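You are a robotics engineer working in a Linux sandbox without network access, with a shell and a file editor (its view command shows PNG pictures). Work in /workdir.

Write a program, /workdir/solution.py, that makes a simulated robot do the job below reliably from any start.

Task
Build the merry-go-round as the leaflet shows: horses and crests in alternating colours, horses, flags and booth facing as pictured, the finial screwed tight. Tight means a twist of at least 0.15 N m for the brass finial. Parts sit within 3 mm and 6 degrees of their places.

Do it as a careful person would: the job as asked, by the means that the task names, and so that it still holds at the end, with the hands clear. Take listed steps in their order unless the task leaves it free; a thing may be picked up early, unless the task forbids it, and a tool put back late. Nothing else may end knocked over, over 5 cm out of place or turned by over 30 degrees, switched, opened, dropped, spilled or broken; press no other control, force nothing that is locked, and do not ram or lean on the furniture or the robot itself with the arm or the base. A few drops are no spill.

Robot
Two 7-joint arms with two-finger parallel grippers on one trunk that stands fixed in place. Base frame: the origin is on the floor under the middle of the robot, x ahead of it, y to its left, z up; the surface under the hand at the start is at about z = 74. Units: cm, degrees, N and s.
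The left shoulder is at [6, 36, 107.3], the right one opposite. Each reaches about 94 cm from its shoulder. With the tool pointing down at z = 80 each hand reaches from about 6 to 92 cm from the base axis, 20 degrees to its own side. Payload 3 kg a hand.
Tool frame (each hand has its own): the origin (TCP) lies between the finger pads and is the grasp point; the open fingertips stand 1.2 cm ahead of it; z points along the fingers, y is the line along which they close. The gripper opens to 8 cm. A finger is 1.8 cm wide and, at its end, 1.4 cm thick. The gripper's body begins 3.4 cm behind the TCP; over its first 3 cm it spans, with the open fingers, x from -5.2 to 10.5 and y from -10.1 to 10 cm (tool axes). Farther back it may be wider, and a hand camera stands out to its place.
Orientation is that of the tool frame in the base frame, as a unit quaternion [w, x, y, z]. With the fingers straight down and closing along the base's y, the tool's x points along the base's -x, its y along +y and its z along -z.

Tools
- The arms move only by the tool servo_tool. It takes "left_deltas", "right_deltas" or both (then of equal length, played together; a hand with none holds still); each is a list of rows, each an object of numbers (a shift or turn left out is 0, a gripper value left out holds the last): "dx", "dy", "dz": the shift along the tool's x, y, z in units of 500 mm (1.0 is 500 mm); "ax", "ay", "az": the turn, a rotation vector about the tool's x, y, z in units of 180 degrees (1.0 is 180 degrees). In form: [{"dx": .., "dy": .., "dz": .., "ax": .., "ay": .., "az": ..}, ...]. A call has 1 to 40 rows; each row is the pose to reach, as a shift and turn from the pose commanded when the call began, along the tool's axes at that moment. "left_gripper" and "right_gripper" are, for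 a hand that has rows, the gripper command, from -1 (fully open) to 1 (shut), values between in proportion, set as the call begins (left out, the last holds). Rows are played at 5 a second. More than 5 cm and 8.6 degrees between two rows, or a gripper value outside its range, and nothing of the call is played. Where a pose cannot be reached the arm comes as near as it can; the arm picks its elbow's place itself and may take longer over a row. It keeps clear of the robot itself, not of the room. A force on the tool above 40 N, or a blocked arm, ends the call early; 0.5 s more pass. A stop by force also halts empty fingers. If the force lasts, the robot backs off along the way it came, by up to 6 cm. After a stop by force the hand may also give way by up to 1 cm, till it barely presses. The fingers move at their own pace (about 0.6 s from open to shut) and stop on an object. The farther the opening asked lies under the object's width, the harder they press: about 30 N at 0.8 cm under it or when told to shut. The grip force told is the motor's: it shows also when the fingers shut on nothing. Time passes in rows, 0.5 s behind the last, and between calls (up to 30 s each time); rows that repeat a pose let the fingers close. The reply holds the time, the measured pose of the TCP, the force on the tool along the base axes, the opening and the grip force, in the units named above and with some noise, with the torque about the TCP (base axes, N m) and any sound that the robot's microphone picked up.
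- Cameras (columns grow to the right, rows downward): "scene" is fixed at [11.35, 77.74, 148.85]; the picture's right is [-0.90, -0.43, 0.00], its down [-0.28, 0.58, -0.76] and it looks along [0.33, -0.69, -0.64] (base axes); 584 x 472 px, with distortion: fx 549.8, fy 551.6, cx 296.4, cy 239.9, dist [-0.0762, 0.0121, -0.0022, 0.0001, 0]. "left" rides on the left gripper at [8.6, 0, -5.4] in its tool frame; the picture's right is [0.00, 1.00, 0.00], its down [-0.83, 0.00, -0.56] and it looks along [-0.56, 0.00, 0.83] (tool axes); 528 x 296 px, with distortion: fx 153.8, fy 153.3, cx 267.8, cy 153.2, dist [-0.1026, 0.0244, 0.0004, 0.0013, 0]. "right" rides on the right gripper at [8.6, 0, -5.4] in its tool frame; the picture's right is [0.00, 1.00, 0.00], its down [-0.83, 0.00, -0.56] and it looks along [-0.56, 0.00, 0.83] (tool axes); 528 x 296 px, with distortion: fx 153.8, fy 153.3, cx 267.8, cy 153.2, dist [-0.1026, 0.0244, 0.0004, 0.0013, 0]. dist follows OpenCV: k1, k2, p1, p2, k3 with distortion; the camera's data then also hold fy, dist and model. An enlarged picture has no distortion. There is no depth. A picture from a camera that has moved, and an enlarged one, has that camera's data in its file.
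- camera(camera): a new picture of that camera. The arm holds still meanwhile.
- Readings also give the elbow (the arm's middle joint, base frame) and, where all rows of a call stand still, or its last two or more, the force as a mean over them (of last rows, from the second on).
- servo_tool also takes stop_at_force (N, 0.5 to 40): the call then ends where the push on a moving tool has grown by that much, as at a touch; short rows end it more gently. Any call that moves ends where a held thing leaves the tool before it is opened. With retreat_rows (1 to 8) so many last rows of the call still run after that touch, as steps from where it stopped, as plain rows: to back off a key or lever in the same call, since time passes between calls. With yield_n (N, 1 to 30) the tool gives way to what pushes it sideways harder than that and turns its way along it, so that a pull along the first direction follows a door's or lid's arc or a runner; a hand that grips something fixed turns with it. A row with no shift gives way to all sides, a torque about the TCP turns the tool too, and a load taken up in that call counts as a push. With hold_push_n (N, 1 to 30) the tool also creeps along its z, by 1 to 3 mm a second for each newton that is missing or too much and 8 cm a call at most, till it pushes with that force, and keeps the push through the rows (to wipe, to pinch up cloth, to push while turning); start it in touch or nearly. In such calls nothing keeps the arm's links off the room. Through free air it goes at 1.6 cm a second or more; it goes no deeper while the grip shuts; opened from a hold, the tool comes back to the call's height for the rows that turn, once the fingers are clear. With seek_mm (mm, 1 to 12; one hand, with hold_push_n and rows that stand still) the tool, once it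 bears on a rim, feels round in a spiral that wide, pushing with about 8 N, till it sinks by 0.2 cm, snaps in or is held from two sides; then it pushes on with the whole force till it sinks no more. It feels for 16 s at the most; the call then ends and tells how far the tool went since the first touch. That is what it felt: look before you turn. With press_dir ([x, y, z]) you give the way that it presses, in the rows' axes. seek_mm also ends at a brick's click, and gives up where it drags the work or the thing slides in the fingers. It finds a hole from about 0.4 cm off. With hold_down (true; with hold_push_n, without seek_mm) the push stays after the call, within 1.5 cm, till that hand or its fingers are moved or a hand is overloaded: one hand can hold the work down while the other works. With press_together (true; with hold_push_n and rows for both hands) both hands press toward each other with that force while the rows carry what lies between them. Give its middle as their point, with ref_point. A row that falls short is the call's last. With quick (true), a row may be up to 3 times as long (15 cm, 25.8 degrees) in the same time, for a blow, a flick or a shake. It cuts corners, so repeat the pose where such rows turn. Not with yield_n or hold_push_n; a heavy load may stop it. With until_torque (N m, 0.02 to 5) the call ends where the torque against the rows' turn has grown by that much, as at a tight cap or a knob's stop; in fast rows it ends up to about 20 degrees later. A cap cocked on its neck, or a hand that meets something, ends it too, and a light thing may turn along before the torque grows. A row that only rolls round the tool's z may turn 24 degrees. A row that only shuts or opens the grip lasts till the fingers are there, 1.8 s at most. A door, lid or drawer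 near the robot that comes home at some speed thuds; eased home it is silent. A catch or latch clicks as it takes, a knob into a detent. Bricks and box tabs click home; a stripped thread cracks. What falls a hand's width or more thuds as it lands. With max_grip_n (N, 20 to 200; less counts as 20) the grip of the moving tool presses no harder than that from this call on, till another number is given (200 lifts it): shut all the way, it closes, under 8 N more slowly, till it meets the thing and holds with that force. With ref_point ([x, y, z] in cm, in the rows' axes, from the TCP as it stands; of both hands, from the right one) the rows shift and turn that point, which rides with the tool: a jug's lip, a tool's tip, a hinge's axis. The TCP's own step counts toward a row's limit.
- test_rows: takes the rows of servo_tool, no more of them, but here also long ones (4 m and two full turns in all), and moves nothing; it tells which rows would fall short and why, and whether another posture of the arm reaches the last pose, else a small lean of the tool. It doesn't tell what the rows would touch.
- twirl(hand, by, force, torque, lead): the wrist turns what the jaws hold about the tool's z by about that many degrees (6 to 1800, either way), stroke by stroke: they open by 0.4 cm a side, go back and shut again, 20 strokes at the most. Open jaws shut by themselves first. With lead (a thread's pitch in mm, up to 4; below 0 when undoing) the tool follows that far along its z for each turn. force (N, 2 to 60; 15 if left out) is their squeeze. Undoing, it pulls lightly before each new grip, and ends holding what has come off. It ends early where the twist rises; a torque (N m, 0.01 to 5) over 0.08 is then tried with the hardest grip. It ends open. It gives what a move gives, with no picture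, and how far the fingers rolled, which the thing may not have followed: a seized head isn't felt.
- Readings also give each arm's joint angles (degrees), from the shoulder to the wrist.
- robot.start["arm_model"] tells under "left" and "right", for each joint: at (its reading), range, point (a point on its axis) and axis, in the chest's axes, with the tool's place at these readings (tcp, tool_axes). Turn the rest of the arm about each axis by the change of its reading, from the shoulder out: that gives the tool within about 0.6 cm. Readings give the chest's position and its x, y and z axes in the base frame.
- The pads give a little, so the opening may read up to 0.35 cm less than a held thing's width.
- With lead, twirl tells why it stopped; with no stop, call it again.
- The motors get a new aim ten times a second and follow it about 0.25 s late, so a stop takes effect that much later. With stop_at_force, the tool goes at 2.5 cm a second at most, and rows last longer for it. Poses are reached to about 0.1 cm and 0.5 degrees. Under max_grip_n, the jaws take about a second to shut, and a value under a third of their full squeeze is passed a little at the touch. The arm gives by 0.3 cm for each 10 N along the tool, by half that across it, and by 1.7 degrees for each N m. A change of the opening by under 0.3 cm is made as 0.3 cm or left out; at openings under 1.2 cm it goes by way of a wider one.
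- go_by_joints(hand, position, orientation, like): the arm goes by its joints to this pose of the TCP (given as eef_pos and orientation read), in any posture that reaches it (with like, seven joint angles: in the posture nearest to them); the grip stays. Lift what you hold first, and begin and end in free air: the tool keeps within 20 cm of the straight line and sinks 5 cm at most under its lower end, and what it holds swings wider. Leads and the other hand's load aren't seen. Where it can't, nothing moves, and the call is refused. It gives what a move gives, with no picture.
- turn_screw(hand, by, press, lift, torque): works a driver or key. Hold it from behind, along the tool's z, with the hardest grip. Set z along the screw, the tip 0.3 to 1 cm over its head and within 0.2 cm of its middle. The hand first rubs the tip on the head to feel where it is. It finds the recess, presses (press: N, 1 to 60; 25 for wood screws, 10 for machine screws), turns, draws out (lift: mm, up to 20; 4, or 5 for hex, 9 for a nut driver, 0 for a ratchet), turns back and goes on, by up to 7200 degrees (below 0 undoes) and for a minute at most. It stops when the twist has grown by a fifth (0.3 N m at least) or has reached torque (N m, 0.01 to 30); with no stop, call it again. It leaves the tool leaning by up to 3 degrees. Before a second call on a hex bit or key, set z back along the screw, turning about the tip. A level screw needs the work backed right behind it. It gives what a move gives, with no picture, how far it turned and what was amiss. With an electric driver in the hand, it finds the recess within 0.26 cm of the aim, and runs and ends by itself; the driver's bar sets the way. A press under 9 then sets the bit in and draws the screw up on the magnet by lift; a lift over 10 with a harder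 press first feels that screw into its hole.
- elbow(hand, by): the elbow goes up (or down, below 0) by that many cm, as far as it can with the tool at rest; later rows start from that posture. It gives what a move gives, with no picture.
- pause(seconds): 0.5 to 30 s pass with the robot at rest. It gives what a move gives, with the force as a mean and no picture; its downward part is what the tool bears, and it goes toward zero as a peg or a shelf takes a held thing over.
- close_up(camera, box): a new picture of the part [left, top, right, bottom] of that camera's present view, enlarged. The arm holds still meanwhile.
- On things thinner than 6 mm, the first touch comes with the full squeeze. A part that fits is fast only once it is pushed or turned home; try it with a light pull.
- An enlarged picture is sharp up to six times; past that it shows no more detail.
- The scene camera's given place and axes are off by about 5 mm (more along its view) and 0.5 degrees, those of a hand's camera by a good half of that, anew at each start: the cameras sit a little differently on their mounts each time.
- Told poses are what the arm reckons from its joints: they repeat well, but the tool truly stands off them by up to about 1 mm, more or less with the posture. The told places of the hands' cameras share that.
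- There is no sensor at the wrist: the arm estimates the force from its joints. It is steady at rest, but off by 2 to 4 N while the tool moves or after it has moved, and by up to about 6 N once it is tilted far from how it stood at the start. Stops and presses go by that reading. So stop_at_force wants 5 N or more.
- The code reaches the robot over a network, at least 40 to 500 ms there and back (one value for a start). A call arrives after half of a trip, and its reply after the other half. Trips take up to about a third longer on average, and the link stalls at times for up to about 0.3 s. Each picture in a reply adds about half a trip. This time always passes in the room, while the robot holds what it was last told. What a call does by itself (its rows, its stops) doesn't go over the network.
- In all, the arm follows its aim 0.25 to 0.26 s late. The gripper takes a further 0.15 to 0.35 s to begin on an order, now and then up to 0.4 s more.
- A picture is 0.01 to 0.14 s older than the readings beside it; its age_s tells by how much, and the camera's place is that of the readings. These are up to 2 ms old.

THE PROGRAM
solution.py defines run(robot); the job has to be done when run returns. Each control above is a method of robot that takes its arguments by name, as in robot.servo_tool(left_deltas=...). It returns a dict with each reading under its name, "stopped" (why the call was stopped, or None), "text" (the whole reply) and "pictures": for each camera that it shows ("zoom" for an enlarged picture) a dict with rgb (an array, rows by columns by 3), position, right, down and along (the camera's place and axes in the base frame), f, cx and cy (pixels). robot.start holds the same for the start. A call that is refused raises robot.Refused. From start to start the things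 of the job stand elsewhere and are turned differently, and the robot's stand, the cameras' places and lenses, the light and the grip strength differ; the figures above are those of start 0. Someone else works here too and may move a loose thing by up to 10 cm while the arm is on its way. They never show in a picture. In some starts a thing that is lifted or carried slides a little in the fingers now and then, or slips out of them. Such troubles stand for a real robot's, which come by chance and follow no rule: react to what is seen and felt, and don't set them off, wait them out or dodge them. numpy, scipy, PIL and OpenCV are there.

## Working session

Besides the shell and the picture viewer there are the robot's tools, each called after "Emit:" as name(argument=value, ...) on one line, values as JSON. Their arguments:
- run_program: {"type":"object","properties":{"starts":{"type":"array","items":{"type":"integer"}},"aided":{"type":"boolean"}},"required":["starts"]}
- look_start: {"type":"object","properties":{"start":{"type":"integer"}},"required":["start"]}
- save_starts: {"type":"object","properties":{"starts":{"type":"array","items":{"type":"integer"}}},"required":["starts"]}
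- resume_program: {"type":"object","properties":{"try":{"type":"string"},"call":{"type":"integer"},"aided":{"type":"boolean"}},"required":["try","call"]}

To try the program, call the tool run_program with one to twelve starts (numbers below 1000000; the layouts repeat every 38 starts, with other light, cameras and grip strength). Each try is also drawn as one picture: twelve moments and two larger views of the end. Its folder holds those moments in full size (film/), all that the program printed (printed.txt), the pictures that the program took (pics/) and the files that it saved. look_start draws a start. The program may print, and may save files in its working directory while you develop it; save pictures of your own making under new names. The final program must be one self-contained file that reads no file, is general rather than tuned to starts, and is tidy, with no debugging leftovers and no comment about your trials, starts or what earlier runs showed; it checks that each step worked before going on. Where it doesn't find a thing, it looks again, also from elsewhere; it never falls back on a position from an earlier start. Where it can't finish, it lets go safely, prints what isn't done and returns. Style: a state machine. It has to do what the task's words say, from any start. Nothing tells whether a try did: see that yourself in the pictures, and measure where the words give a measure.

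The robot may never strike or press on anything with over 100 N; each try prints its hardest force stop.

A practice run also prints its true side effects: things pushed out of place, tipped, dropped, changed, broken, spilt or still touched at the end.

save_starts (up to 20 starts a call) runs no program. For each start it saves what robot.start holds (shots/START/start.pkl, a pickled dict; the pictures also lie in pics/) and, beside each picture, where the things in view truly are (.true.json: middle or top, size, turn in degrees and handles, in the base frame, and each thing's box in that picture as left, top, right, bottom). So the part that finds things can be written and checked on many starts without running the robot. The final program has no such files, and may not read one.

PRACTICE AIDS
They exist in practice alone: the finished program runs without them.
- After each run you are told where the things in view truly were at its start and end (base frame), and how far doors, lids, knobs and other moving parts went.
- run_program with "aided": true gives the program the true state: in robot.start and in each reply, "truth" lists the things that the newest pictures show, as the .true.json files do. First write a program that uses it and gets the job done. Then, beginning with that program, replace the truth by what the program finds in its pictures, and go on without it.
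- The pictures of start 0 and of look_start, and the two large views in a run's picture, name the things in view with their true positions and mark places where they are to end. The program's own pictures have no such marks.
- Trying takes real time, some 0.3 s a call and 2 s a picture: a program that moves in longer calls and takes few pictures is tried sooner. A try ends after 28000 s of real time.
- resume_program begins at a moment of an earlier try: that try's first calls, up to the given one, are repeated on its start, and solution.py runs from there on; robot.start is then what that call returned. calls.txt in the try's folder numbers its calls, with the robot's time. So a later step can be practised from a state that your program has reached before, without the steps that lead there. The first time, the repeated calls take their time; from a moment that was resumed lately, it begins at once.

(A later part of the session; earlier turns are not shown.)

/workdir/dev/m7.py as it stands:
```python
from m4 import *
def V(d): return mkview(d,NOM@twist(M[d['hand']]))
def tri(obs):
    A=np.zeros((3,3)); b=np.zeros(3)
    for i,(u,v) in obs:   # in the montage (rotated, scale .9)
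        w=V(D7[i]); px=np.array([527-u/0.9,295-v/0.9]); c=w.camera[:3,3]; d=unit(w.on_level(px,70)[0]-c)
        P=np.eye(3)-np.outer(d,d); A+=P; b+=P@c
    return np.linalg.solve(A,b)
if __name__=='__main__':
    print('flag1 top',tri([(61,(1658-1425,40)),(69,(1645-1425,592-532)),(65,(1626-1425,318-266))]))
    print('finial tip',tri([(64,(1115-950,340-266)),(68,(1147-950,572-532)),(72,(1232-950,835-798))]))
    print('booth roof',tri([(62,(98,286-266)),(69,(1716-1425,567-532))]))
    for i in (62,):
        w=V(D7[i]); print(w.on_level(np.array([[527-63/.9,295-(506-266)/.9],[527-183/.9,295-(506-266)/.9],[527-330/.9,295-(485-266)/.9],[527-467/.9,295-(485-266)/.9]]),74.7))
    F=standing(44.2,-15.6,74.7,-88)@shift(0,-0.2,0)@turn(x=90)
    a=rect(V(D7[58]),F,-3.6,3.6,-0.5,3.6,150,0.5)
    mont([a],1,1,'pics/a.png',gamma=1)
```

```bash
cd /workdir && cat src/30_arm.py dev/lib.py dev/xp.py; cat dev/m14.py
```

```text
# ---------------------------------------------------------------- arms

DOWN = turn(y=180)
SIDE = {"left": 1, "right": -1}
OPEN = 8.0


def pointing_down(x, y, z, yaw=0.0, lean=0.0):
    """The tool over a point, its camera towards the robot at yaw 0; a lean lowers the camera."""
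    return standing(x, y, z, yaw) @ DOWN @ turn(y=-lean)


def nominal_mount():
    slant = np.radians(34.2)
    mount = shift(8.6, 0, -5.4)
    mount[:3, :3] = np.array([[0, 1, 0], [-np.cos(slant), 0, -np.sin(slant)],
                              [-np.sin(slant), 0, np.cos(slant)]]).T
    return mount


MOUNT = nominal_mount()


def between(start, end, step, angle, long_way=False):
    """Poses from one to another, easing in and out, no farther apart than a step and an angle."""
    spin = Rotation.from_matrix(end[:3, :3] @ start[:3, :3].T)
    qz, qw = spin.as_quat()[2:]
    yaw = wrap(np.degrees(2 * np.arctan2(qz, qw)))
    lean = untwist(turn(z=-yaw) @ end @ inv(start))[3:]
    if long_way:
        yaw -= 360 * np.sign(yaw)
    travel = end[:3, 3] - start[:3, 3]
    count = int(np.ceil(max(norm(travel) / step, (abs(yaw) + norm(lean)) / angle, 1)))
    speeds = np.r_[0.4, np.ones(count - 1), 0.6] if count > 1 else np.ones(1)
    poses = []
    for share in np.cumsum(speeds) / speeds.sum():
        pose = turn(z=share * yaw) @ turn(*(share * lean)) @ start
        pose[:3, 3] = start[:3, 3] + share * travel
        poses.append(pose)
    return poses


class Chain:
    """An arm's joints, to tell beforehand whether it can follow a path."""

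    def __init__(self, model, chest):
        self.at, self.range = np.array(model["at"]), np.array(model["range"])
        self.points, self.axes = np.array(model["point"]), unit(np.array(model["axis"]))
        self.rest = shift(*model["tcp"])
        self.rest[:3, :3] = Rotation.from_matrix(np.array(model["tool_axes"]).T).as_matrix()
        self.chest = chest

    def forward(self, joints):
        """The tool's pose, and a point on each joint's axis with that axis."""
        frame, points, axes = self.chest, [], []
        for point, axis, angle in zip(self.points, self.axes, joints - self.at):
            points.append(carry(frame, point))
            axes.append(frame[:3, :3] @ axis)
            step = turn(*(axis * angle))
            step[:3, 3] = point - step[:3, :3] @ point
            frame = frame @ step
        return frame @ self.rest, np.array(points), np.array(axes)

    def solve(self, pose, joints, rounds=3, like=None):
        """Joint angles near the given ones for a pose, and by how much they miss it."""
        joints = np.array(joints, float)
        for _ in range(rounds):
            tool, points, axes = self.forward(joints)
            error = np.r_[(pose[:3, 3] - tool[:3, 3]) / 30, np.radians(untwist(pose @ inv(tool))[3:])]
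            jacobian = np.c_[np.cross(axes, tool[:3, 3] - points) / 30, axes].T
            inverse = jacobian.T @ np.linalg.inv(jacobian @ jacobian.T + 1e-3 * np.eye(6))
            change = np.degrees(inverse @ error)
            if like is not None:
                change += 0.3 * (np.eye(7) - inverse @ jacobian) @ (like - joints)
            joints += np.clip(change, -20, 20)
        return joints, 30 * norm(error)

    def slack(self, poses, joints):
        """How many degrees the joints keep from their limits along a path, and where they end."""
        least = np.inf
        for pose in poses:
            joints, miss = self.solve(pose, joints)
            room = np.minimum(joints - self.range[:, 0], self.range[:, 1] - joints)
            room[3] = min(room[3] * 3, joints[3] - 35)
            least = min(least, room.min(), np.inf if miss < 0.5 else -10 * miss)
        return least, joints


class Arm:
    """One arm with its gripper and camera."""

    def __init__(self, robot, name, readings):
        self.robot, self.name, self.readings = robot, name, readings
        chest = shift(*readings["chest position"])
        chest[:3, :3] = np.array(readings["chest axes"]).T
        self.chain = Chain(robot.start["arm_model"][name], chest)
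        self.lens = robot.start["pictures"][name]
        self.mount = MOUNT
        self.aim = self.tool

    def read(self, key):
        return np.array(self.readings[f"{self.name}_{key}"], float)

    @property
    def tool(self):
        pose = shift(*self.read("eef_pos"))
        pose[:3, :3] = Rotation.from_quat(np.roll(self.read("orientation"), -1)).as_matrix()
        return pose

    @property
    def joints(self):
        return self.read("joint angles")

    @property
    def gap(self):
        return float(self.read("finger_gap"))

    def call(self, control, **arguments):
        reply = getattr(self.robot, control)(**arguments)
        self.readings.update(reply)
        return reply

    def play(self, poses, gap=None, **options):
        """Sends poses as rows; tells why the arm stopped early, if it did."""
        poses = list(poses)
        while poses:
            steps = [untwist(inv(self.aim) @ pose) for pose in poses[:40]]
            count = next((i for i, step in enumerate(steps) if norm(step[3:]) > 165), len(steps))
            rows = [dict(zip(("dx", "dy", "dz", "ax", "ay", "az"), (step / ROW_UNITS).tolist()))
                    for step in steps[:count]]
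            arguments = {f"{self.name}_deltas": rows, **options}
            if gap is not None:
                arguments[f"{self.name}_gripper"] = float(np.clip(1 - gap / 4, -1, 1))
            stopped = self.call("servo_tool", **arguments)["stopped"]
            self.aim, poses = poses[count - 1], poses[count:]
            lag = untwist(inv(self.aim) @ self.tool)
            if stopped or "hold_push_n" in options or norm(lag[:3]) > 0.8 or norm(lag[3:]) > 4:
                self.aim = self.tool
                return stopped or ("hold_push_n" not in options and "it fell short") or None
        return None

    def path(self, stops, step=4.0, angle=8.0, start=None):
        """Rows through the stops, turning whichever way round suits the wrist; also their slack."""
        here, joints = start or (self.aim, self.joints)
        poses, least = [], np.inf
        for stop in stops:
            leg = between(here, stop, step, angle)
            slack, ending = self.chain.slack(leg[1::2] + leg[-1:], joints)
            if slack < 25 and len(leg) > 3:
                other = between(here, stop, step, angle, long_way=True)
                other_slack, other_ending = self.chain.slack(other[1::2] + other[-1:], joints)
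                if other_slack > slack + 10:
                    leg, slack, ending = other, other_slack, other_ending
            poses, here, joints, least = poses + leg, stop, ending, min(least, slack)
        return poses, least, joints

    def go(self, *stops, step=4.0, angle=8.0, rest=1, **options):
        poses = self.path(stops, step, angle)[0]
        return self.play(poses + poses[-1:] * rest, **options)

    def set_gap(self, gap, rows=3, **options):
        return self.play([self.aim] * rows, gap=gap, **options)

    def view_of(self, picture):
        tool = self.tool
        axes = np.c_[picture["right"], picture["down"], picture["along"]]
        tool[:3, :3] = Rotation.from_matrix(axes @ MOUNT[:3, :3].T).as_matrix()
        return View(picture, tool, self.mount)

    def look(self):
        return self.view_of(self.call("camera", camera=self.name)["pictures"][self.name])

    def look_closely(self, points, margin=1.15):
        """An enlarged picture that holds these points of the base frame."""
        wide = View(self.lens, self.tool, self.mount)
        pixels = np.clip(wide.project(np.reshape(points, (-1, 3))), 0, wide.size)
        low, high = pixels.min(0), pixels.max(0)
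        half = wide.size / 2 * np.clip(margin * ((high - low) / wide.size).max(), 1 / 6, 0.8)
        middle = np.clip((low + high) / 2, half, wide.size - half)
        box = np.round(np.r_[middle - half, middle + half]).astype(int).tolist()
        return self.view_of(self.call("close_up", camera=self.name, box=box)["pictures"]["zoom"])


ROW_UNITS = np.array([50.0, 50.0, 50.0, 180.0, 180.0, 180.0])

import glob,pickle,sys,json
src=''.join(open(f).read() for f in sorted(glob.glob('/workdir/src/*.py')))
exec(compile(src,'lib','exec'))
np.set_printoptions(precision=3,suppress=True,linewidth=200)
sys.path.insert(0,'/workdir/dev')
from show import mont
A0=np.radians(34.2)
NOM=np.eye(4); NOM[:3,0]=[0,1,0]; NOM[:3,1]=[-np.cos(A0),0,-np.sin(A0)]; NOM[:3,2]=[-np.sin(A0),0,np.cos(A0)]; NOM[:3,3]=[8.6,0,-5.4]
def campose(c):
    T=np.eye(4); M=np.c_[c['right'],c['down'],c['along']]; u,_,v=np.linalg.svd(M); T[:3,:3]=u@v; T[:3,3]=c['position']; return T
def mkview(d,mount=None,mode='tcp'):
    if 'tool' in d: tool=d['tool'].copy()
    else:
        tool=campose(d['pic'])@inv(NOM)
        if mode=='tcp': tool[:3,3]=d['p']
    v=View(d['pic'],tool,NOM if mount is None else mount); v.gap=d['gap']; return v
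def overlay(view,items,sc=2,cover=None,crop=None):
    im=cv2.resize(view.rgb,None,fx=sc,fy=sc,interpolation=cv2.INTER_CUBIC)
    im=(255*(im/255.)**0.8).astype(np.uint8)
    for shape,pose in items:
        e,s,w=edge_points(shape,pose,view,cover,3.0)
        P=shape.ends[e,0]+s[:,None]*(shape.ends[e,1]-shape.ends[e,0])
        for u in view.project(carry(pose,P)):
            x,y=np.round((u+0.5)*sc-0.5).astype(int); im[y:y+1,x:x+1]=(0,255,255); im[y:y+2,x:x+2]=(0,255,255) if sc>2 else im[y:y+2,x:x+2]
    return im
def rect(view,frame,x0,x1,y0,y1,ppc=60,grid=1.0,gamma=0.7):
    # rectified picture of the plane z=0 of frame; y up
    xs=np.arange(x0,x1,1/ppc); ys=np.arange(y1,y0,-1/ppc)
    P=np.stack(list(np.meshgrid(xs,ys))+[np.zeros((len(ys),len(xs)))],-1)
    uv=view.project(carry(frame,P)).astype(np.float32)
    im=cv2.remap(view.rgb,uv,None,cv2.INTER_CUBIC); im=(255*(im/255.)**gamma).astype(np.uint8)
    if grid:
        for gx in np.arange(np.ceil(x0/grid)*grid,x1,grid):
            u=int(round((gx-x0)*ppc)); im[::4,min(u,im.shape[1]-1)]=(0,0,255); cv2.putText(im,'%g'%round(gx,2),(u+2,im.shape[0]-4),0,0.4,(0,0,255),1)
        for gy in np.arange(np.ceil(y0/grid)*grid,y1,grid):
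            v=int(round((y1-gy)*ppc)); im[min(v,im.shape[0]-1),::4]=(0,0,255); cv2.putText(im,'%g'%round(gy,2),(2,v-2),0,0.4,(0,0,255),1)
    return im
def shapefit(views,build,par,free,hands,mounts,reaches=(8,5,3,2,2),prior=None,verbose=True):
    """build(par)->list of (shape,pose); par dict; free: dict name->sigma. mounts: dict hand->6vec (free if 'mount_'+hand in free)"""
    par=dict(par); free=dict(free); groups=[]; hands=list(hands)
    for k,v in enumerate(views):
        g=next((j for j,u in enumerate(groups) if np.abs(u[0]-v.tool).max()<0.06 and u[1]==hands[k]),None)
        if g is None: groups.append((v.tool,hands[k])); g=len(groups)-1
        hands[k]=(hands[k],g)
        if prior:
            for i in range(6): par.setdefault(f'g{g}_{i}',0.); free[f'g{g}_{i}']=prior[i//3]
    par0={k:(0. if k[0] in 'gm' and k[-1].isdigit() and len(k)>2 else x) for k,x in par.items()}; names=list(free)
    def mt(p,h): return twist([p.get(f'g{h[1]}_{i}',0) for i in range(6)])@NOM@twist([p.get(f'm{h[0]}{i}',mounts[h[0]][i]) for i in range(6)])
    for reach in reaches:
        items=build(par); tr=[]
        for v,h in zip(views,hands):
            v.mount=mt(par,h)
            for k,(s,T) in enumerate(items):
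                intool=isinstance(T,str)
                if intool: continue
                cov=joined([o.at(U) for j,(o,U) in enumerate(items) if j!=k]+[HAND_COVER(v,getattr(v,'gap',8))])
                t=Track(s,T,v,cov,reach+2)
                if len(t.edge): tr.append((t,k,h))
        def offs(p):
            it=build(p); out=[]
            for t,k,h in tr:
                s,T=it[k]; e=s.ends[t.edge]; P=e[:,0]+t.share[:,None]*(e[:,1]-e[:,0])
                out.append(t.moved(carry(inv(t.view.tool@mt(p,h))@T,P)))
            return np.concatenate(out)
        J=np.stack([(offs({**par,n:par[n]+1e-3})-0)/1e-3 for n in names],1)
        sig=np.array([free[n] for n in names]); d0=np.array([par[n]-par0[n] for n in names]); d=np.zeros(len(names))
        W0=np.concatenate([t.weight for t,_,_ in tr]); cuts=np.cumsum([len(t.edge) for t,_,_ in tr])[:-1]
        for it in range(6):
            ex=J@d; wd=reach/2*(1-it/10)
            m=[t.nearest_edges(e,wd) for (t,_,_),e in zip(tr,np.split(ex,cuts))]
            o=np.concatenate([a for a,b in m]); c=np.concatenate([b for a,b in m])
            w=W0*c/(1+((o-ex)/(wd*0.6))**2)**2*0.3
            H=J.T@(J*w[:,None])+np.diag(1/sig**2)
            d=np.linalg.solve(H,J.T@(w*o)-d0/sig**2)
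        for n,x in zip(names,d): par[n]+=x
        r=o-J@d
        if verbose and reach==reaches[-1]: print('reach',reach,'n',len(o),'rms %.3f'%np.sqrt((w*r*r).sum()/w.sum()),'inl %.2f'%((W0*c*(abs(r)<1)).sum()/W0.sum()))
    sd=np.sqrt(np.diag(np.linalg.inv(H)))
    if verbose: print('  '.join(f'{n}={par[n]:.3f}({s:.3f})' for n,s in zip(names,sd) if not (n[0]=='g' and '_' in n)))
    for v,h in zip(views,hands): v.mount=mt(par,h)
    return par
def HAND_COVER(v,gap=8.0):
    f=prism(rectangle(-1.0,1.0,gap/2-0.05,gap/2+1.5),-1.0,1.2)+loft((rectangle(-1.1,1.1,gap/2+1.2,gap/2+2.8),-3.4),(rectangle(-1,1,gap/2+0.4,gap/2+1.6),-0.9))
    return (f+f.at(turn(z=180))+prism(centred(6.4,20),-9,-3.4)).at(v.tool).bare()

def M7():
    p=pickle.load(open('/workdir/data/plinth_final.pkl','rb'))
    return {h:np.array([p[f'm{h}{i}'] for i in range(6)]) for h in ('left','right')}
def startviews(s):
    S=pickle.load(open(f'/workdir/shots/{s}/start.pkl','rb')); out={}
    for h in ('left','right'):
        T=shift(*S[h+'_eef_pos']); T[:3,:3]=Rotation.from_quat(np.roll(S[h+'_orientation'],-1)).as_matrix()
        out[h]=View(S['pictures'][h],T,NOM)
    return out
import pickle
np.set_printoptions(precision=2,suppress=True,linewidth=200)
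class X:
    def __init__(s,robot):
        s.robot=robot; rd=dict(robot.start); s.L=Arm(robot,'left',rd); s.R=Arm(robot,'right',rd); s.D=[]
    def go(s,a,*st,**k):
        _,sl,j=a.path(st,k.get('step',4),k.get('angle',8))
        r=a.go(*st,**k); e=untwist(inv(st[-1])@a.tool)
        print(a.name,st[-1][:3,3],'err',e,r,'slack %.0f'%sl,'J',a.joints.round(),'pred',(j-a.joints).round(),'F',a.read('force'),'gap',a.gap,'t',a.readings['clock'])
    def keep(s,tag,a,v):
        o=s.L if a is s.R else s.R
        s.D.append(dict(tag=tag,hand=a.name,pic=dict(rgb=v.rgb,f=v.focal[0],fy=v.focal[1],cx=v.centre[0]+PIXEL_MIDDLE,cy=v.centre[1]+PIXEL_MIDDLE,dist=v.dist),tool=v.tool,gap=a.gap,other=o.tool,ogap=o.gap))
        pickle.dump(s.D,open('data.pkl','wb'))
    def zoom(s,tag,a,pt,r):
        pt=np.array(pt,float); C=(a.tool@a.mount)
        s.keep(tag,a,a.look_closely([pt+C[:3,1]*r,pt-C[:3,1]*r],1.0))
    def shot(s,tag,a,pt,dist,yaw=0,lean=0,off=0,z=(5,),safe=95):
        T=pointing_down(0,0,0,yaw,lean); an=np.radians(34.2-off); al=T[:3,:3]@np.array([-np.sin(an),0,np.cos(an)])
        T[:3,3]=np.array(pt,float)-al*dist-T[:3,:3]@MOUNT[:3,3]
        up=lambda P:shift(z=max(0,safe-P[2,3]))@P
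        s.go(a,up(a.aim),up(T),T)
        for m in z:
            if isinstance(m,tuple): s.zoom(tag,a,m[0],m[1])
            else: s.zoom(tag,a,pt,m)
from m7 import *
import lib
lib.HAND_COVER=lambda v,g:Shape()
def pads(p,gap):
    w,t,r=p['w'],p['tip'],p['r']
    arc=[(w-r+r*np.cos(a),t-r+r*np.sin(a)) for a in np.radians([0,30,60,90])]
    O=np.array([(-w,p['top']),(w,p['top'])]+arc+[(-x,z) for x,z in arc[::-1]])
    pad=prism(O,-gap/2-p['th'],-gap/2-p['in'],crease=0).at(turn(x=90))
    pad=pad+painted(np.array([[p['cut'],gap/2+p['th']],[t-r,gap/2+p['th']]])*[-1,1],w,False).at(turn(y=90))
    pad2=pad.at(np.diag([1.,-1,1,1]))
    return pad+pad2
def cover(gap):
    f=loft((rectangle(-1.2,1.2,gap/2+1.1,gap/2+2.8),-3.4),(rectangle(-1,1,gap/2+0.6,gap/2+1.5),-0.5)).bare()
    return f+f.at(turn(z=180))
ims=[]
for d in (D8[17],D8[18],D8[19],D7[74],D7[75]):
    v=V(d); print(d['hand'],d['gap'])
    p=dict(w=.9,tip=1.2,r=.5,top=-.48,th=.92,cut=-.45,y=0.); p['in']=0.
    build=lambda p:[(pads(p,d['gap'])+cover(d['gap']),v.tool@shift(0,p['y'],0))]
    q=shapefit([v],build,p,dict(w=.02,tip=.1,top=.1,th=.1,y=.1,**{'in':.05}),[d['hand']],M,(6,4,3,2))
    ims.append(overlay(v,build(q),1.5))
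mont(ims,2,1,'pics/a.png',gamma=.7)
```

```bash
cd /workdir && cat dev/show.py dev/m7.py; python -c "
import pickle
S=pickle.load(open('shots/3/start.pkl','rb'))
print({k:(type(v).__name__ if not isinstance(v,(int,float,str,list)) else (v if len(str(v))<200 else '..')) for k,v in S.items()})
print({k:{a:(b if a!='rgb' else b.shape) for a,b in p.items()} for k,p in S['pictures'].items()})
print(S['arm_model']['left'])
"; ls shots/3/pics; cat shots/3/pics/*scene*.true.json | head -c 2500
```

```text
import sys,pickle,cv2,numpy as np
def mont(ims,cols,sc,out,labels=None,gamma=0.75):
    ims=[cv2.resize(i,None,fx=sc,fy=sc,interpolation=cv2.INTER_CUBIC) for i in ims]
    h=max(i.shape[0] for i in ims); w=max(i.shape[1] for i in ims)
    W=np.zeros((h*((len(ims)+cols-1)//cols),w*cols,3),np.uint8)
    for k,i in enumerate(ims):
        i=(255*(i/255.)**gamma).astype(np.uint8).copy()
        if labels: cv2.putText(i,str(labels[k]),(4,14),0,0.5,(255,0,255),1)
        W[k//cols*h:k//cols*h+i.shape[0],k%cols*w:k%cols*w+i.shape[1]]=i
    cv2.imwrite(out,W[:,:,::-1])
if __name__=='__main__':
    D=pickle.load(open(sys.argv[1],'rb')); idx=[int(a) for a in sys.argv[4:]]
    mont([D[i]['pic']['rgb'][::-1,::-1] for i in idx],int(sys.argv[2]),float(sys.argv[3]),'pics/a.png',idx)
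from m4 import *
def V(d): return mkview(d,NOM@twist(M[d['hand']]))
def tri(obs):
    A=np.zeros((3,3)); b=np.zeros(3)
    for i,(u,v) in obs:   # in the montage (rotated, scale .9)
        w=V(D7[i]); px=np.array([527-u/0.9,295-v/0.9]); c=w.camera[:3,3]; d=unit(w.on_level(px,70)[0]-c)
        P=np.eye(3)-np.outer(d,d); A+=P; b+=P@c
    return np.linalg.solve(A,b)
if __name__=='__main__':
    print('flag1 top',tri([(61,(1658-1425,40)),(69,(1645-1425,592-532)),(65,(1626-1425,318-266))]))
    print('finial tip',tri([(64,(1115-950,340-266)),(68,(1147-950,572-532)),(72,(1232-950,835-798))]))
    print('booth roof',tri([(62,(98,286-266)),(69,(1716-1425,567-532))]))
    for i in (62,):
        w=V(D7[i]); print(w.on_level(np.array([[527-63/.9,295-(506-266)/.9],[527-183/.9,295-(506-266)/.9],[527-330/.9,295-(485-266)/.9],[527-467/.9,295-(485-266)/.9]]),74.7))
    F=standing(44.2,-15.6,74.7,-88)@shift(0,-0.2,0)@turn(x=90)
    a=rect(V(D7[58]),F,-3.6,3.6,-0.5,3.6,150,0.5)
    mont([a],1,1,'pics/a.png',gamma=1)
{'stopped': 'NoneType', 'text': '..', 'clock': 0.0, 'left_eef_pos': [56.6, 20.53, 104.53], 'left_orientation': [0.0, -0.001, 1.0, 0.0], 'left_force': [0.0, 0.0, 0.0], 'left_torque': [0.0, 0.0, 0.0], 'left_finger_gap': 8.0, 'left_grip_force': 0.0, 'left_joint angles': [10.7, -1.6, 6.3, 124.4, 0.2, 57.2, 16.9], 'left_elbow': [12.99, 33.8, 139.11], 'right_eef_pos': [59.25, -26.91, 102.98], 'right_orientation': [0.0, 0.0, 1.0, 0.0], 'right_force': [0.0, 0.0, 0.0], 'right_torque': [0.0, 0.0, 0.0], 'right_finger_gap': 8.0, 'right_grip_force': 0.0, 'right_joint angles': [5.7, 1.2, 4.0, 123.4, -0.1, 55.4, 9.7], 'right_elbow': [14.81, -34.5, 138.71], 'chest position': [0.01, 0.02, 107.31], 'chest axes': [[1.0, 0.0004, 0.0], [-0.0004, 1.0, 0.0], [0.0, 0.0, 1.0]], 'pictures': 'dict', 'arm_model':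 'dict'}
{'scene': {'position': array([  6.93,  -2.49, 189.45]), 'right': array([ 0.1436, -0.9896,  0.    ]), 'down': array([-0.909 , -0.1319, -0.3954]), 'along': array([ 0.3913,  0.0568, -0.9185]), 'f': 582.8, 'cx': 296.4, 'cy': 239.9, 'fy': 584.7, 'dist': array([-0.0762,  0.0121, -0.0022,  0.0001,  0.    ]), 'model': 'radial', 'age_s': 0.096, 'rgb': (472, 584, 3)}, 'right': {'position': array([ 50.68, -26.92, 108.47]), 'right': array([-0.e+00,  1.e+00, -7.e-04]), 'down': array([8.280e-01, 5.000e-04, 5.608e-01]), 'along': array([ 5.608e-01, -6.000e-04, -8.280e-01]), 'f': 153.8, 'cx': 267.8, 'cy': 153.2, 'fy': 153.3, 'dist': array([-0.1026,  0.0244,  0.0004,  0.0013,  0.    ]), 'model': 'radial', 'age_s': 0.035, 'rgb': (296, 528, 3)}, 'left': {'position': array([ 47.88,  20.48, 110.08]), 'right': array([-7.e-04,  1.e+00, -1.e-03]), 'down': array([0.8277, 0.0012, 0.5611]), 'along': array([ 5.611e-01, -4.000e-04, -8.277e-01]), 'f': 153.8, 'cx': 267.8, 'cy': 153.2, 'fy': 153.3, 'dist': array([-0.1026,  0.0244,  0.0004,  0.0013,  0.    ]), 'model': 'radial', 'age_s': 0.036, 'rgb': (296, 528, 3)}}
{'at': [10.73, -1.56, 6.26, 124.37, 0.2, 57.18, 16.93], 'range': [[-164.0, 164.0], [-99.0, 99.0], [-164.0, 164.0], [6.0, 174.0], [-164.0, 164.0], [-33.0, 179.0], [-209.0, 119.0]], 'point': [[6.0, 36.0, 0.0], [6.0, 36.0, 0.0], [5.15, 36.16, 31.59], [13.04, 33.75, 31.81], [48.19, 23.06, 17.93], [48.19, 23.06, 17.93], [56.61, 20.5, 7.23]], 'axis': [[0.0, 0.0, -1.0], [0.1861, 0.9825, 0.0], [0.0268, -0.0051, -0.9996], [0.2922, 0.9564, 0.003], [-0.8042, 0.244, 0.542], [0.2903, 0.9569, 0.0], [0.0, 0.0, 1.0]], 'slides': [False, False, False, False, False, False, False], 'tcp': [56.61, 20.5, -2.77], 'tool_axes': [[-1.0, -0.0009, 0.0], [-0.0009, 1.0, 0.0], [0.0, 0.0, -1.0]]}
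000_left.json
000_left.png
000_left.true.json
000_right.json
000_right.png
000_right.true.json
000_scene.json
000_scene.png
000_scene.true.json
{"time_s": 0.0, "things": [{"name": "fairground plinth", "centre": [55.0, 1.7, 76.9], "size": [17.0, 19.6, 5.8], "yaw": -90.0, "tilt": 0, "foot_top_z": [74.0, 79.8], "box": [261, 197, 351, 292]}, {"name": "round platform", "centre": [65.2, 46.7, 75.8], "size": [15.0, 15.2, 2.2], "yaw": -141.0, "tilt": 5, "foot_top_z": [73.7, 77.9], "box": [97, 148, 137, 160]}, {"name": "carousel horse", "centre": [48.9, 42.8, 78.6], "size": [4.8, 0.6, 7.8], "yaw": -91.0, "tilt": 0, "foot_top_z": [74.7, 82.5], "box": [97, 231, 120, 247]}, {"name": "carousel horse", "centre": [43.6, 35.9, 78.6], "size": [4.8, 0.6, 7.8], "yaw": -91.0, "tilt": 0, "foot_top_z": [74.7, 82.5], "box": [123, 258, 145, 274]}, {"name": "carousel horse", "centre": [65.6, 23.5, 78.6], "size": [4.8, 0.6, 7.8], "yaw": -91.0, "tilt": 0, "foot_top_z": [74.7, 82.5], "box": [212, 177, 225, 188]}, {"name": "carousel horse", "centre": [43.7, 42.9, 78.6], "size": [4.8, 0.6, 7.8], "yaw": -91.0, "tilt": 0, "foot_top_z": [74.7, 82.5], "box": [91, 253, 113, 269]}, {"name": "carousel horse", "centre": [61.0, 23.5, 78.6], "size": [4.8, 0.6, 7.8], "yaw": -91.0, "tilt": 0, "foot_top_z": [74.7, 82.5], "box": [199, 188, 221, 207]}, {"name": "carousel horse", "centre": [56.4, 23.6, 78.6], "size": [4.8, 0.6, 7.8], "yaw": -91.0, "tilt": 0, "foot_top_z": [74.7, 82.5], "box": [194, 208, 215, 225]}, {"name": "centre column", "centre": [42.0, -23.8, 80.3], "size": [3.4, 3.4, 11.1], "yaw": -121.0, "tilt": 0, "foot_top_z": [74.7, 85.8], "box": [416, 300, 440, 326]}, {"name": "upper deck", "centre": [64.7, -33.1, 75.5], "size": [15.8, 16.0, 1.6], "yaw": 36.0, "tilt": 0, "foot_top_z": [74.7, 76.3], "box":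 [435, 193, 504, 257]}, {"name": "painted crest", "centre": [40.7, -16.3, 76.3], "size": [6.4, 0.4, 3.2], "yaw": -87.0, "tilt": 0, "foot_top_z": [74.7, 77.9], "box": [371, 314, 405, 321]}, {"name": "painted crest", "centre": [45.3, -16.1, 76.3], "size": [6.4, 0.4, 3.2], "yaw": -87.0, "tilt": 0, "foot_top_z": [74.7, 77.9], "box": [372, 291, 405, 299]}, {"name": "painted crest", "centre": [54.5, -15.6, 76.3], "size": [6.4, 0.4, 3.2], "yaw": -87.0, "tilt": 0, "foot_top_z": [74.7, 77.9], "box": [374, 249, 405, 257]}, {"name": "painted crest", "centre": [49.9, -15.8, 76.3], "size": [6.4, 0.4, 3.2], "yaw": -87.0, "tilt": 0, "foot_top_z": [74.7, 77.9], "box": [373, 270, 405, 277]}, {"name": "painted crest", "centre": [59.1, -15.3, 76.3], "size": [6.4, 0.4, 3.2], "yaw": -87.0, "tilt": 0, "foot_top_z": [74.7, 77.9], "box": [375, 229, 406, 2
```

View /workdir/start0/pics/000_scene.png

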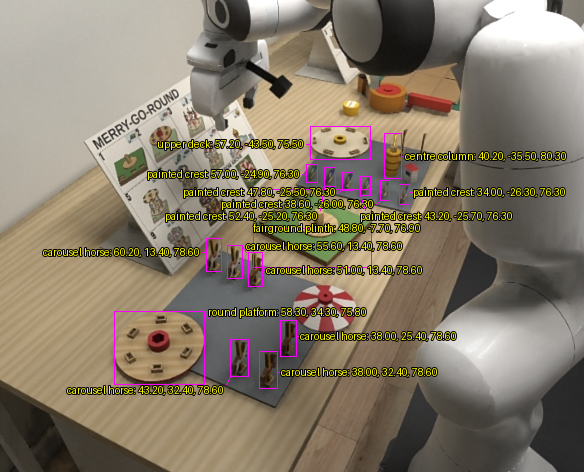

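```bash
cd /workdir && python - <<'E'
import pickle,numpy as np,json
from scipy.spatial.transform import Rotation as R
np.set_printoptions(precision=2,suppress=True,linewidth=200)
for s in range(38):
    S=pickle.load(open(f'shots/{s}/start.pkl','rb'))
    h='left'; p=S['pictures'][h]; Q=R.from_quat(np.roll(S[h+'_orientation'],-1)).as_matrix()
    T=json.load(open(f'shots/{s}/pics/000_scene.true.json'))['things']
    pl=[t for t in T if 'plinth' in t['name']]
    print(s,Q.T@(p['position']-S[h+'_eef_pos']),Q.T@p['along'],p['f'],S['left_eef_pos'],S['right_eef_pos'],pl and (pl[0]['centre'][:2],pl[0]['yaw']),S['chest position'][2])
E
```

```text
0 [ 8.64  0.11 -5.54] [-0.56 -0.    0.83] 153.8 [60.18, 2.14, 103.79] [44.57, -34.25, 99.99] ([48.8, -7.7], 79.0) 107.31
1 [ 8.67  0.09 -5.54] [-0.56  0.    0.83] 153.8 [66.3, 18.55, 101.39] [58.12, -32.97, 107.72] ([63.9, -2.1], -93.0) 107.31
2 [ 8.63 -0.06 -5.53] [-0.56 -0.    0.83] 153.8 [53.14, 18.58, 103.18] [58.88, -21.65, 103.38] ([70.9, 4.0], -117.0) 107.3
3 [ 8.72 -0.03 -5.55] [-0.56 -0.    0.83] 153.8 [56.6, 20.53, 104.53] [59.25, -26.91, 102.98] ([55.0, 1.7], -90.0) 107.31
4 [ 8.56 -0.01 -5.54] [-0.56 -0.    0.83] 153.8 [51.54, 12.81, 101.39] [48.55, -43.62, 103.85] ([65.0, -9.4], -97.0) 107.3
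5 [ 8.6   0.1  -5.55] [-0.56  0.    0.83] 153.8 [55.46, 25.93, 108.53] [59.09, -19.03, 107.07] ([52.9, 1.7], 95.0) 107.29
6 [ 8.53 -0.06 -5.53] [-0.56 -0.    0.83] 153.8 [63.09, 21.36, 104.41] [55.93, -38.72, 102.48] ([58.3, -1.0], -164.0) 107.31
7 [ 8.65  0.08 -5.52] [-0.56 -0.    0.83] 153.8 [50.01, 17.79, 99.54] [45.85, -26.65, 105.55] ([59.2, 1.6], -77.0) 107.29
8 [ 8.59  0.09 -5.53] [-0.56  0.    0.83] 153.8 [64.61, 15.71, 107.0] [42.34, -30.72, 107.73] ([68.1, -11.0], -164.0) 107.29
9 [ 8.56 -0.02 -5.49] [-0.56  0.    0.83] 153.8 [51.0, 20.48, 108.2] [53.78, -23.73, 106.72] ([59.0, 4.8], -126.0) 107.31
10 [ 8.66 -0.06 -5.51] [-0.56 -0.    0.83] 153.8 [61.56, 19.45, 103.88] [45.71, -33.3, 98.62] ([71.9, -4.8], -104.0) 107.32
11 [ 8.58  0.03 -5.52] [-0.56 -0.    0.83] 153.8 [58.56, 15.99, 98.78] [57.01, -28.98, 102.07] ([68.0, -1.7], -86.0) 107.3
12 [ 8.69 -0.05 -5.55] [-0.56  0.    0.83] 153.8 [52.18, 10.31, 103.45] [52.98, -33.72, 103.6] ([59.7, -4.6], 87.0) 107.29
13 [ 8.56  0.   -5.54] [-0.56  0.    0.83] 153.8 [56.43, 25.53, 101.11] [53.61, -19.72, 105.96] ([60.1, 7.2], 11.0) 107.29
14 [ 8.69  0.06 -5.52] [-0.56 -0.    0.83] 153.8 [48.32, 4.5, 101.74] [47.76, -45.66, 104.46] ([50.4, -8.3], -169.0) 107.32
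15 [ 8.56 -0.06 -5.56] [-0.56  0.    0.83] 153.8 [53.74, 17.91, 101.47] [62.33, -31.41, 105.53] ([58.1, 0.3], 103.0) 107.28
16 [ 8.59  0.11 -5.49] [-0.56 -0.    0.83] 153.8 [65.08, 15.88, 99.45] [50.53, -33.76, 101.17] ([64.4, -3.0], -96.0) 107.29
17 [ 8.69 -0.08 -5.57] [-0.56  0.    0.83] 153.8 [55.05, 22.85, 104.65] [48.77, -22.02, 102.25] ([56.4, 8.4], -137.0) 107.29
18 [ 8.74  0.08 -5.52] [-0.56  0.    0.83] 153.8 [56.61, 24.23, 100.49] [64.01, -25.39, 105.61] ([64.4, 12.5], 97.0) 107.3
19 [ 8.57  0.04 -5.48] [-0.56 -0.    0.83] 153.8 [56.4, 19.55, 98.45] [54.0, -29.97, 101.65] ([65.6, -3.4], 3.0) 107.31
20 [ 8.68 -0.02 -5.53] [-0.56 -0.    0.83] 153.8 [57.03, 30.93, 102.73] [62.23, -29.65, 102.15] ([74.1, 6.2], 171.0) 107.29
21 [ 8.64  0.09 -5.48] [-0.56 -0.    0.83] 153.8 [59.35, 13.84, 106.4] [56.44, -33.3, 102.58] ([62.5, -0.2], -138.0) 107.29
22 [ 8.7   0.02 -5.54] [-0.56 -0.    0.83] 153.8 [62.58, 28.52, 108.98] [50.36, -21.78, 106.0] ([60.3, 3.8], -30.0) 107.28
23 [ 8.58  0.09 -5.57] [-0.56 -0.    0.83] 153.8 [47.95, 27.46, 108.22] [58.66, -29.89, 102.76] ([57.0, 7.3], 61.0) 107.29
24 [ 8.68 -0.06 -5.54] [-0.56  0.    0.83] 153.8 [68.15, 13.72, 105.62] [45.02, -27.64, 107.92] ([63.4, -4.8], 119.0) 107.3
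25 [ 8.57 -0.03 -5.5 ] [-0.56  0.    0.83] 153.8 [57.17, 23.95, 108.89] [55.68, -18.89, 107.91] ([61.8, 7.4], 5.0) 107.3
26 [ 8.58  0.07 -5.52] [-0.56  0.    0.83] 153.8 [63.16, 15.62, 105.24] [56.65, -29.55, 102.15] ([53.2, 3.0], 159.0) 107.31
27 [ 8.5  -0.05 -5.54] [-0.56 -0.    0.83] 153.8 [54.92, 33.66, 104.36] [57.69, -21.73, 101.16] ([62.7, 13.7], -99.0) 107.31
28 [ 8.55  0.09 -5.53] [-0.56  0.    0.83] 153.8 [50.99, 32.66, 105.16] [55.56, -13.97, 100.82] ([50.8, 9.8], 0.0) 107.3
29 [ 8.71 -0.05 -5.54] [-0.56  0.    0.83] 153.8 [48.79, 20.04, 103.02] [55.01, -27.64, 100.01] ([60.4, 3.2], 111.0) 107.31
30 [ 8.53 -0.02 -5.51] [-0.56 -0.    0.83] 153.8 [56.97, 28.45, 101.44] [61.04, -18.7, 104.98] ([66.1, 8.9], 83.0) 107.31
31 [ 8.61  0.05 -5.54] [-0.56  0.    0.83] 153.8 [51.44, 21.64, 100.06] [55.13, -32.93, 106.58] ([61.0, 0.8], -97.0) 107.29
32 [ 8.55  0.07 -5.52] [-0.56  0.    0.83] 153.8 [65.02, 12.41, 99.68] [47.21, -33.77, 100.98] ([52.9, -10.6], -11.0) 107.3
33 [ 8.55 -0.07 -5.52] [-0.56  0.    0.83] 153.8 [59.57, 24.53, 98.99] [57.17, -24.22, 99.63] ([50.8, 5.1], -84.0) 107.29
34 [ 8.67  0.06 -5.49] [-0.56 -0.    0.83] 153.8 [51.41, 10.96, 101.02] [55.96, -35.85, 102.77] ([51.3, -0.6], -2.0) 107.3
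35 [ 8.69  0.04 -5.54] [-0.56 -0.    0.83] 153.8 [63.45, 2.83, 107.25] [52.84, -41.73, 102.97] ([47.3, -6.6], -108.0) 107.31
36 [ 8.53  0.02 -5.53] [-0.56  0.    0.83] 153.8 [60.53, 24.08, 108.83] [55.05, -24.94, 108.66] ([71.3, 9.5], 163.0) 107.29
37 [ 8.64  0.09 -5.54] [-0.56 -0.    0.83] 153.8 [60.06, 26.34, 106.64] [48.67, -19.13, 105.97] ([64.0, 6.4], -107.0) 107.31
```

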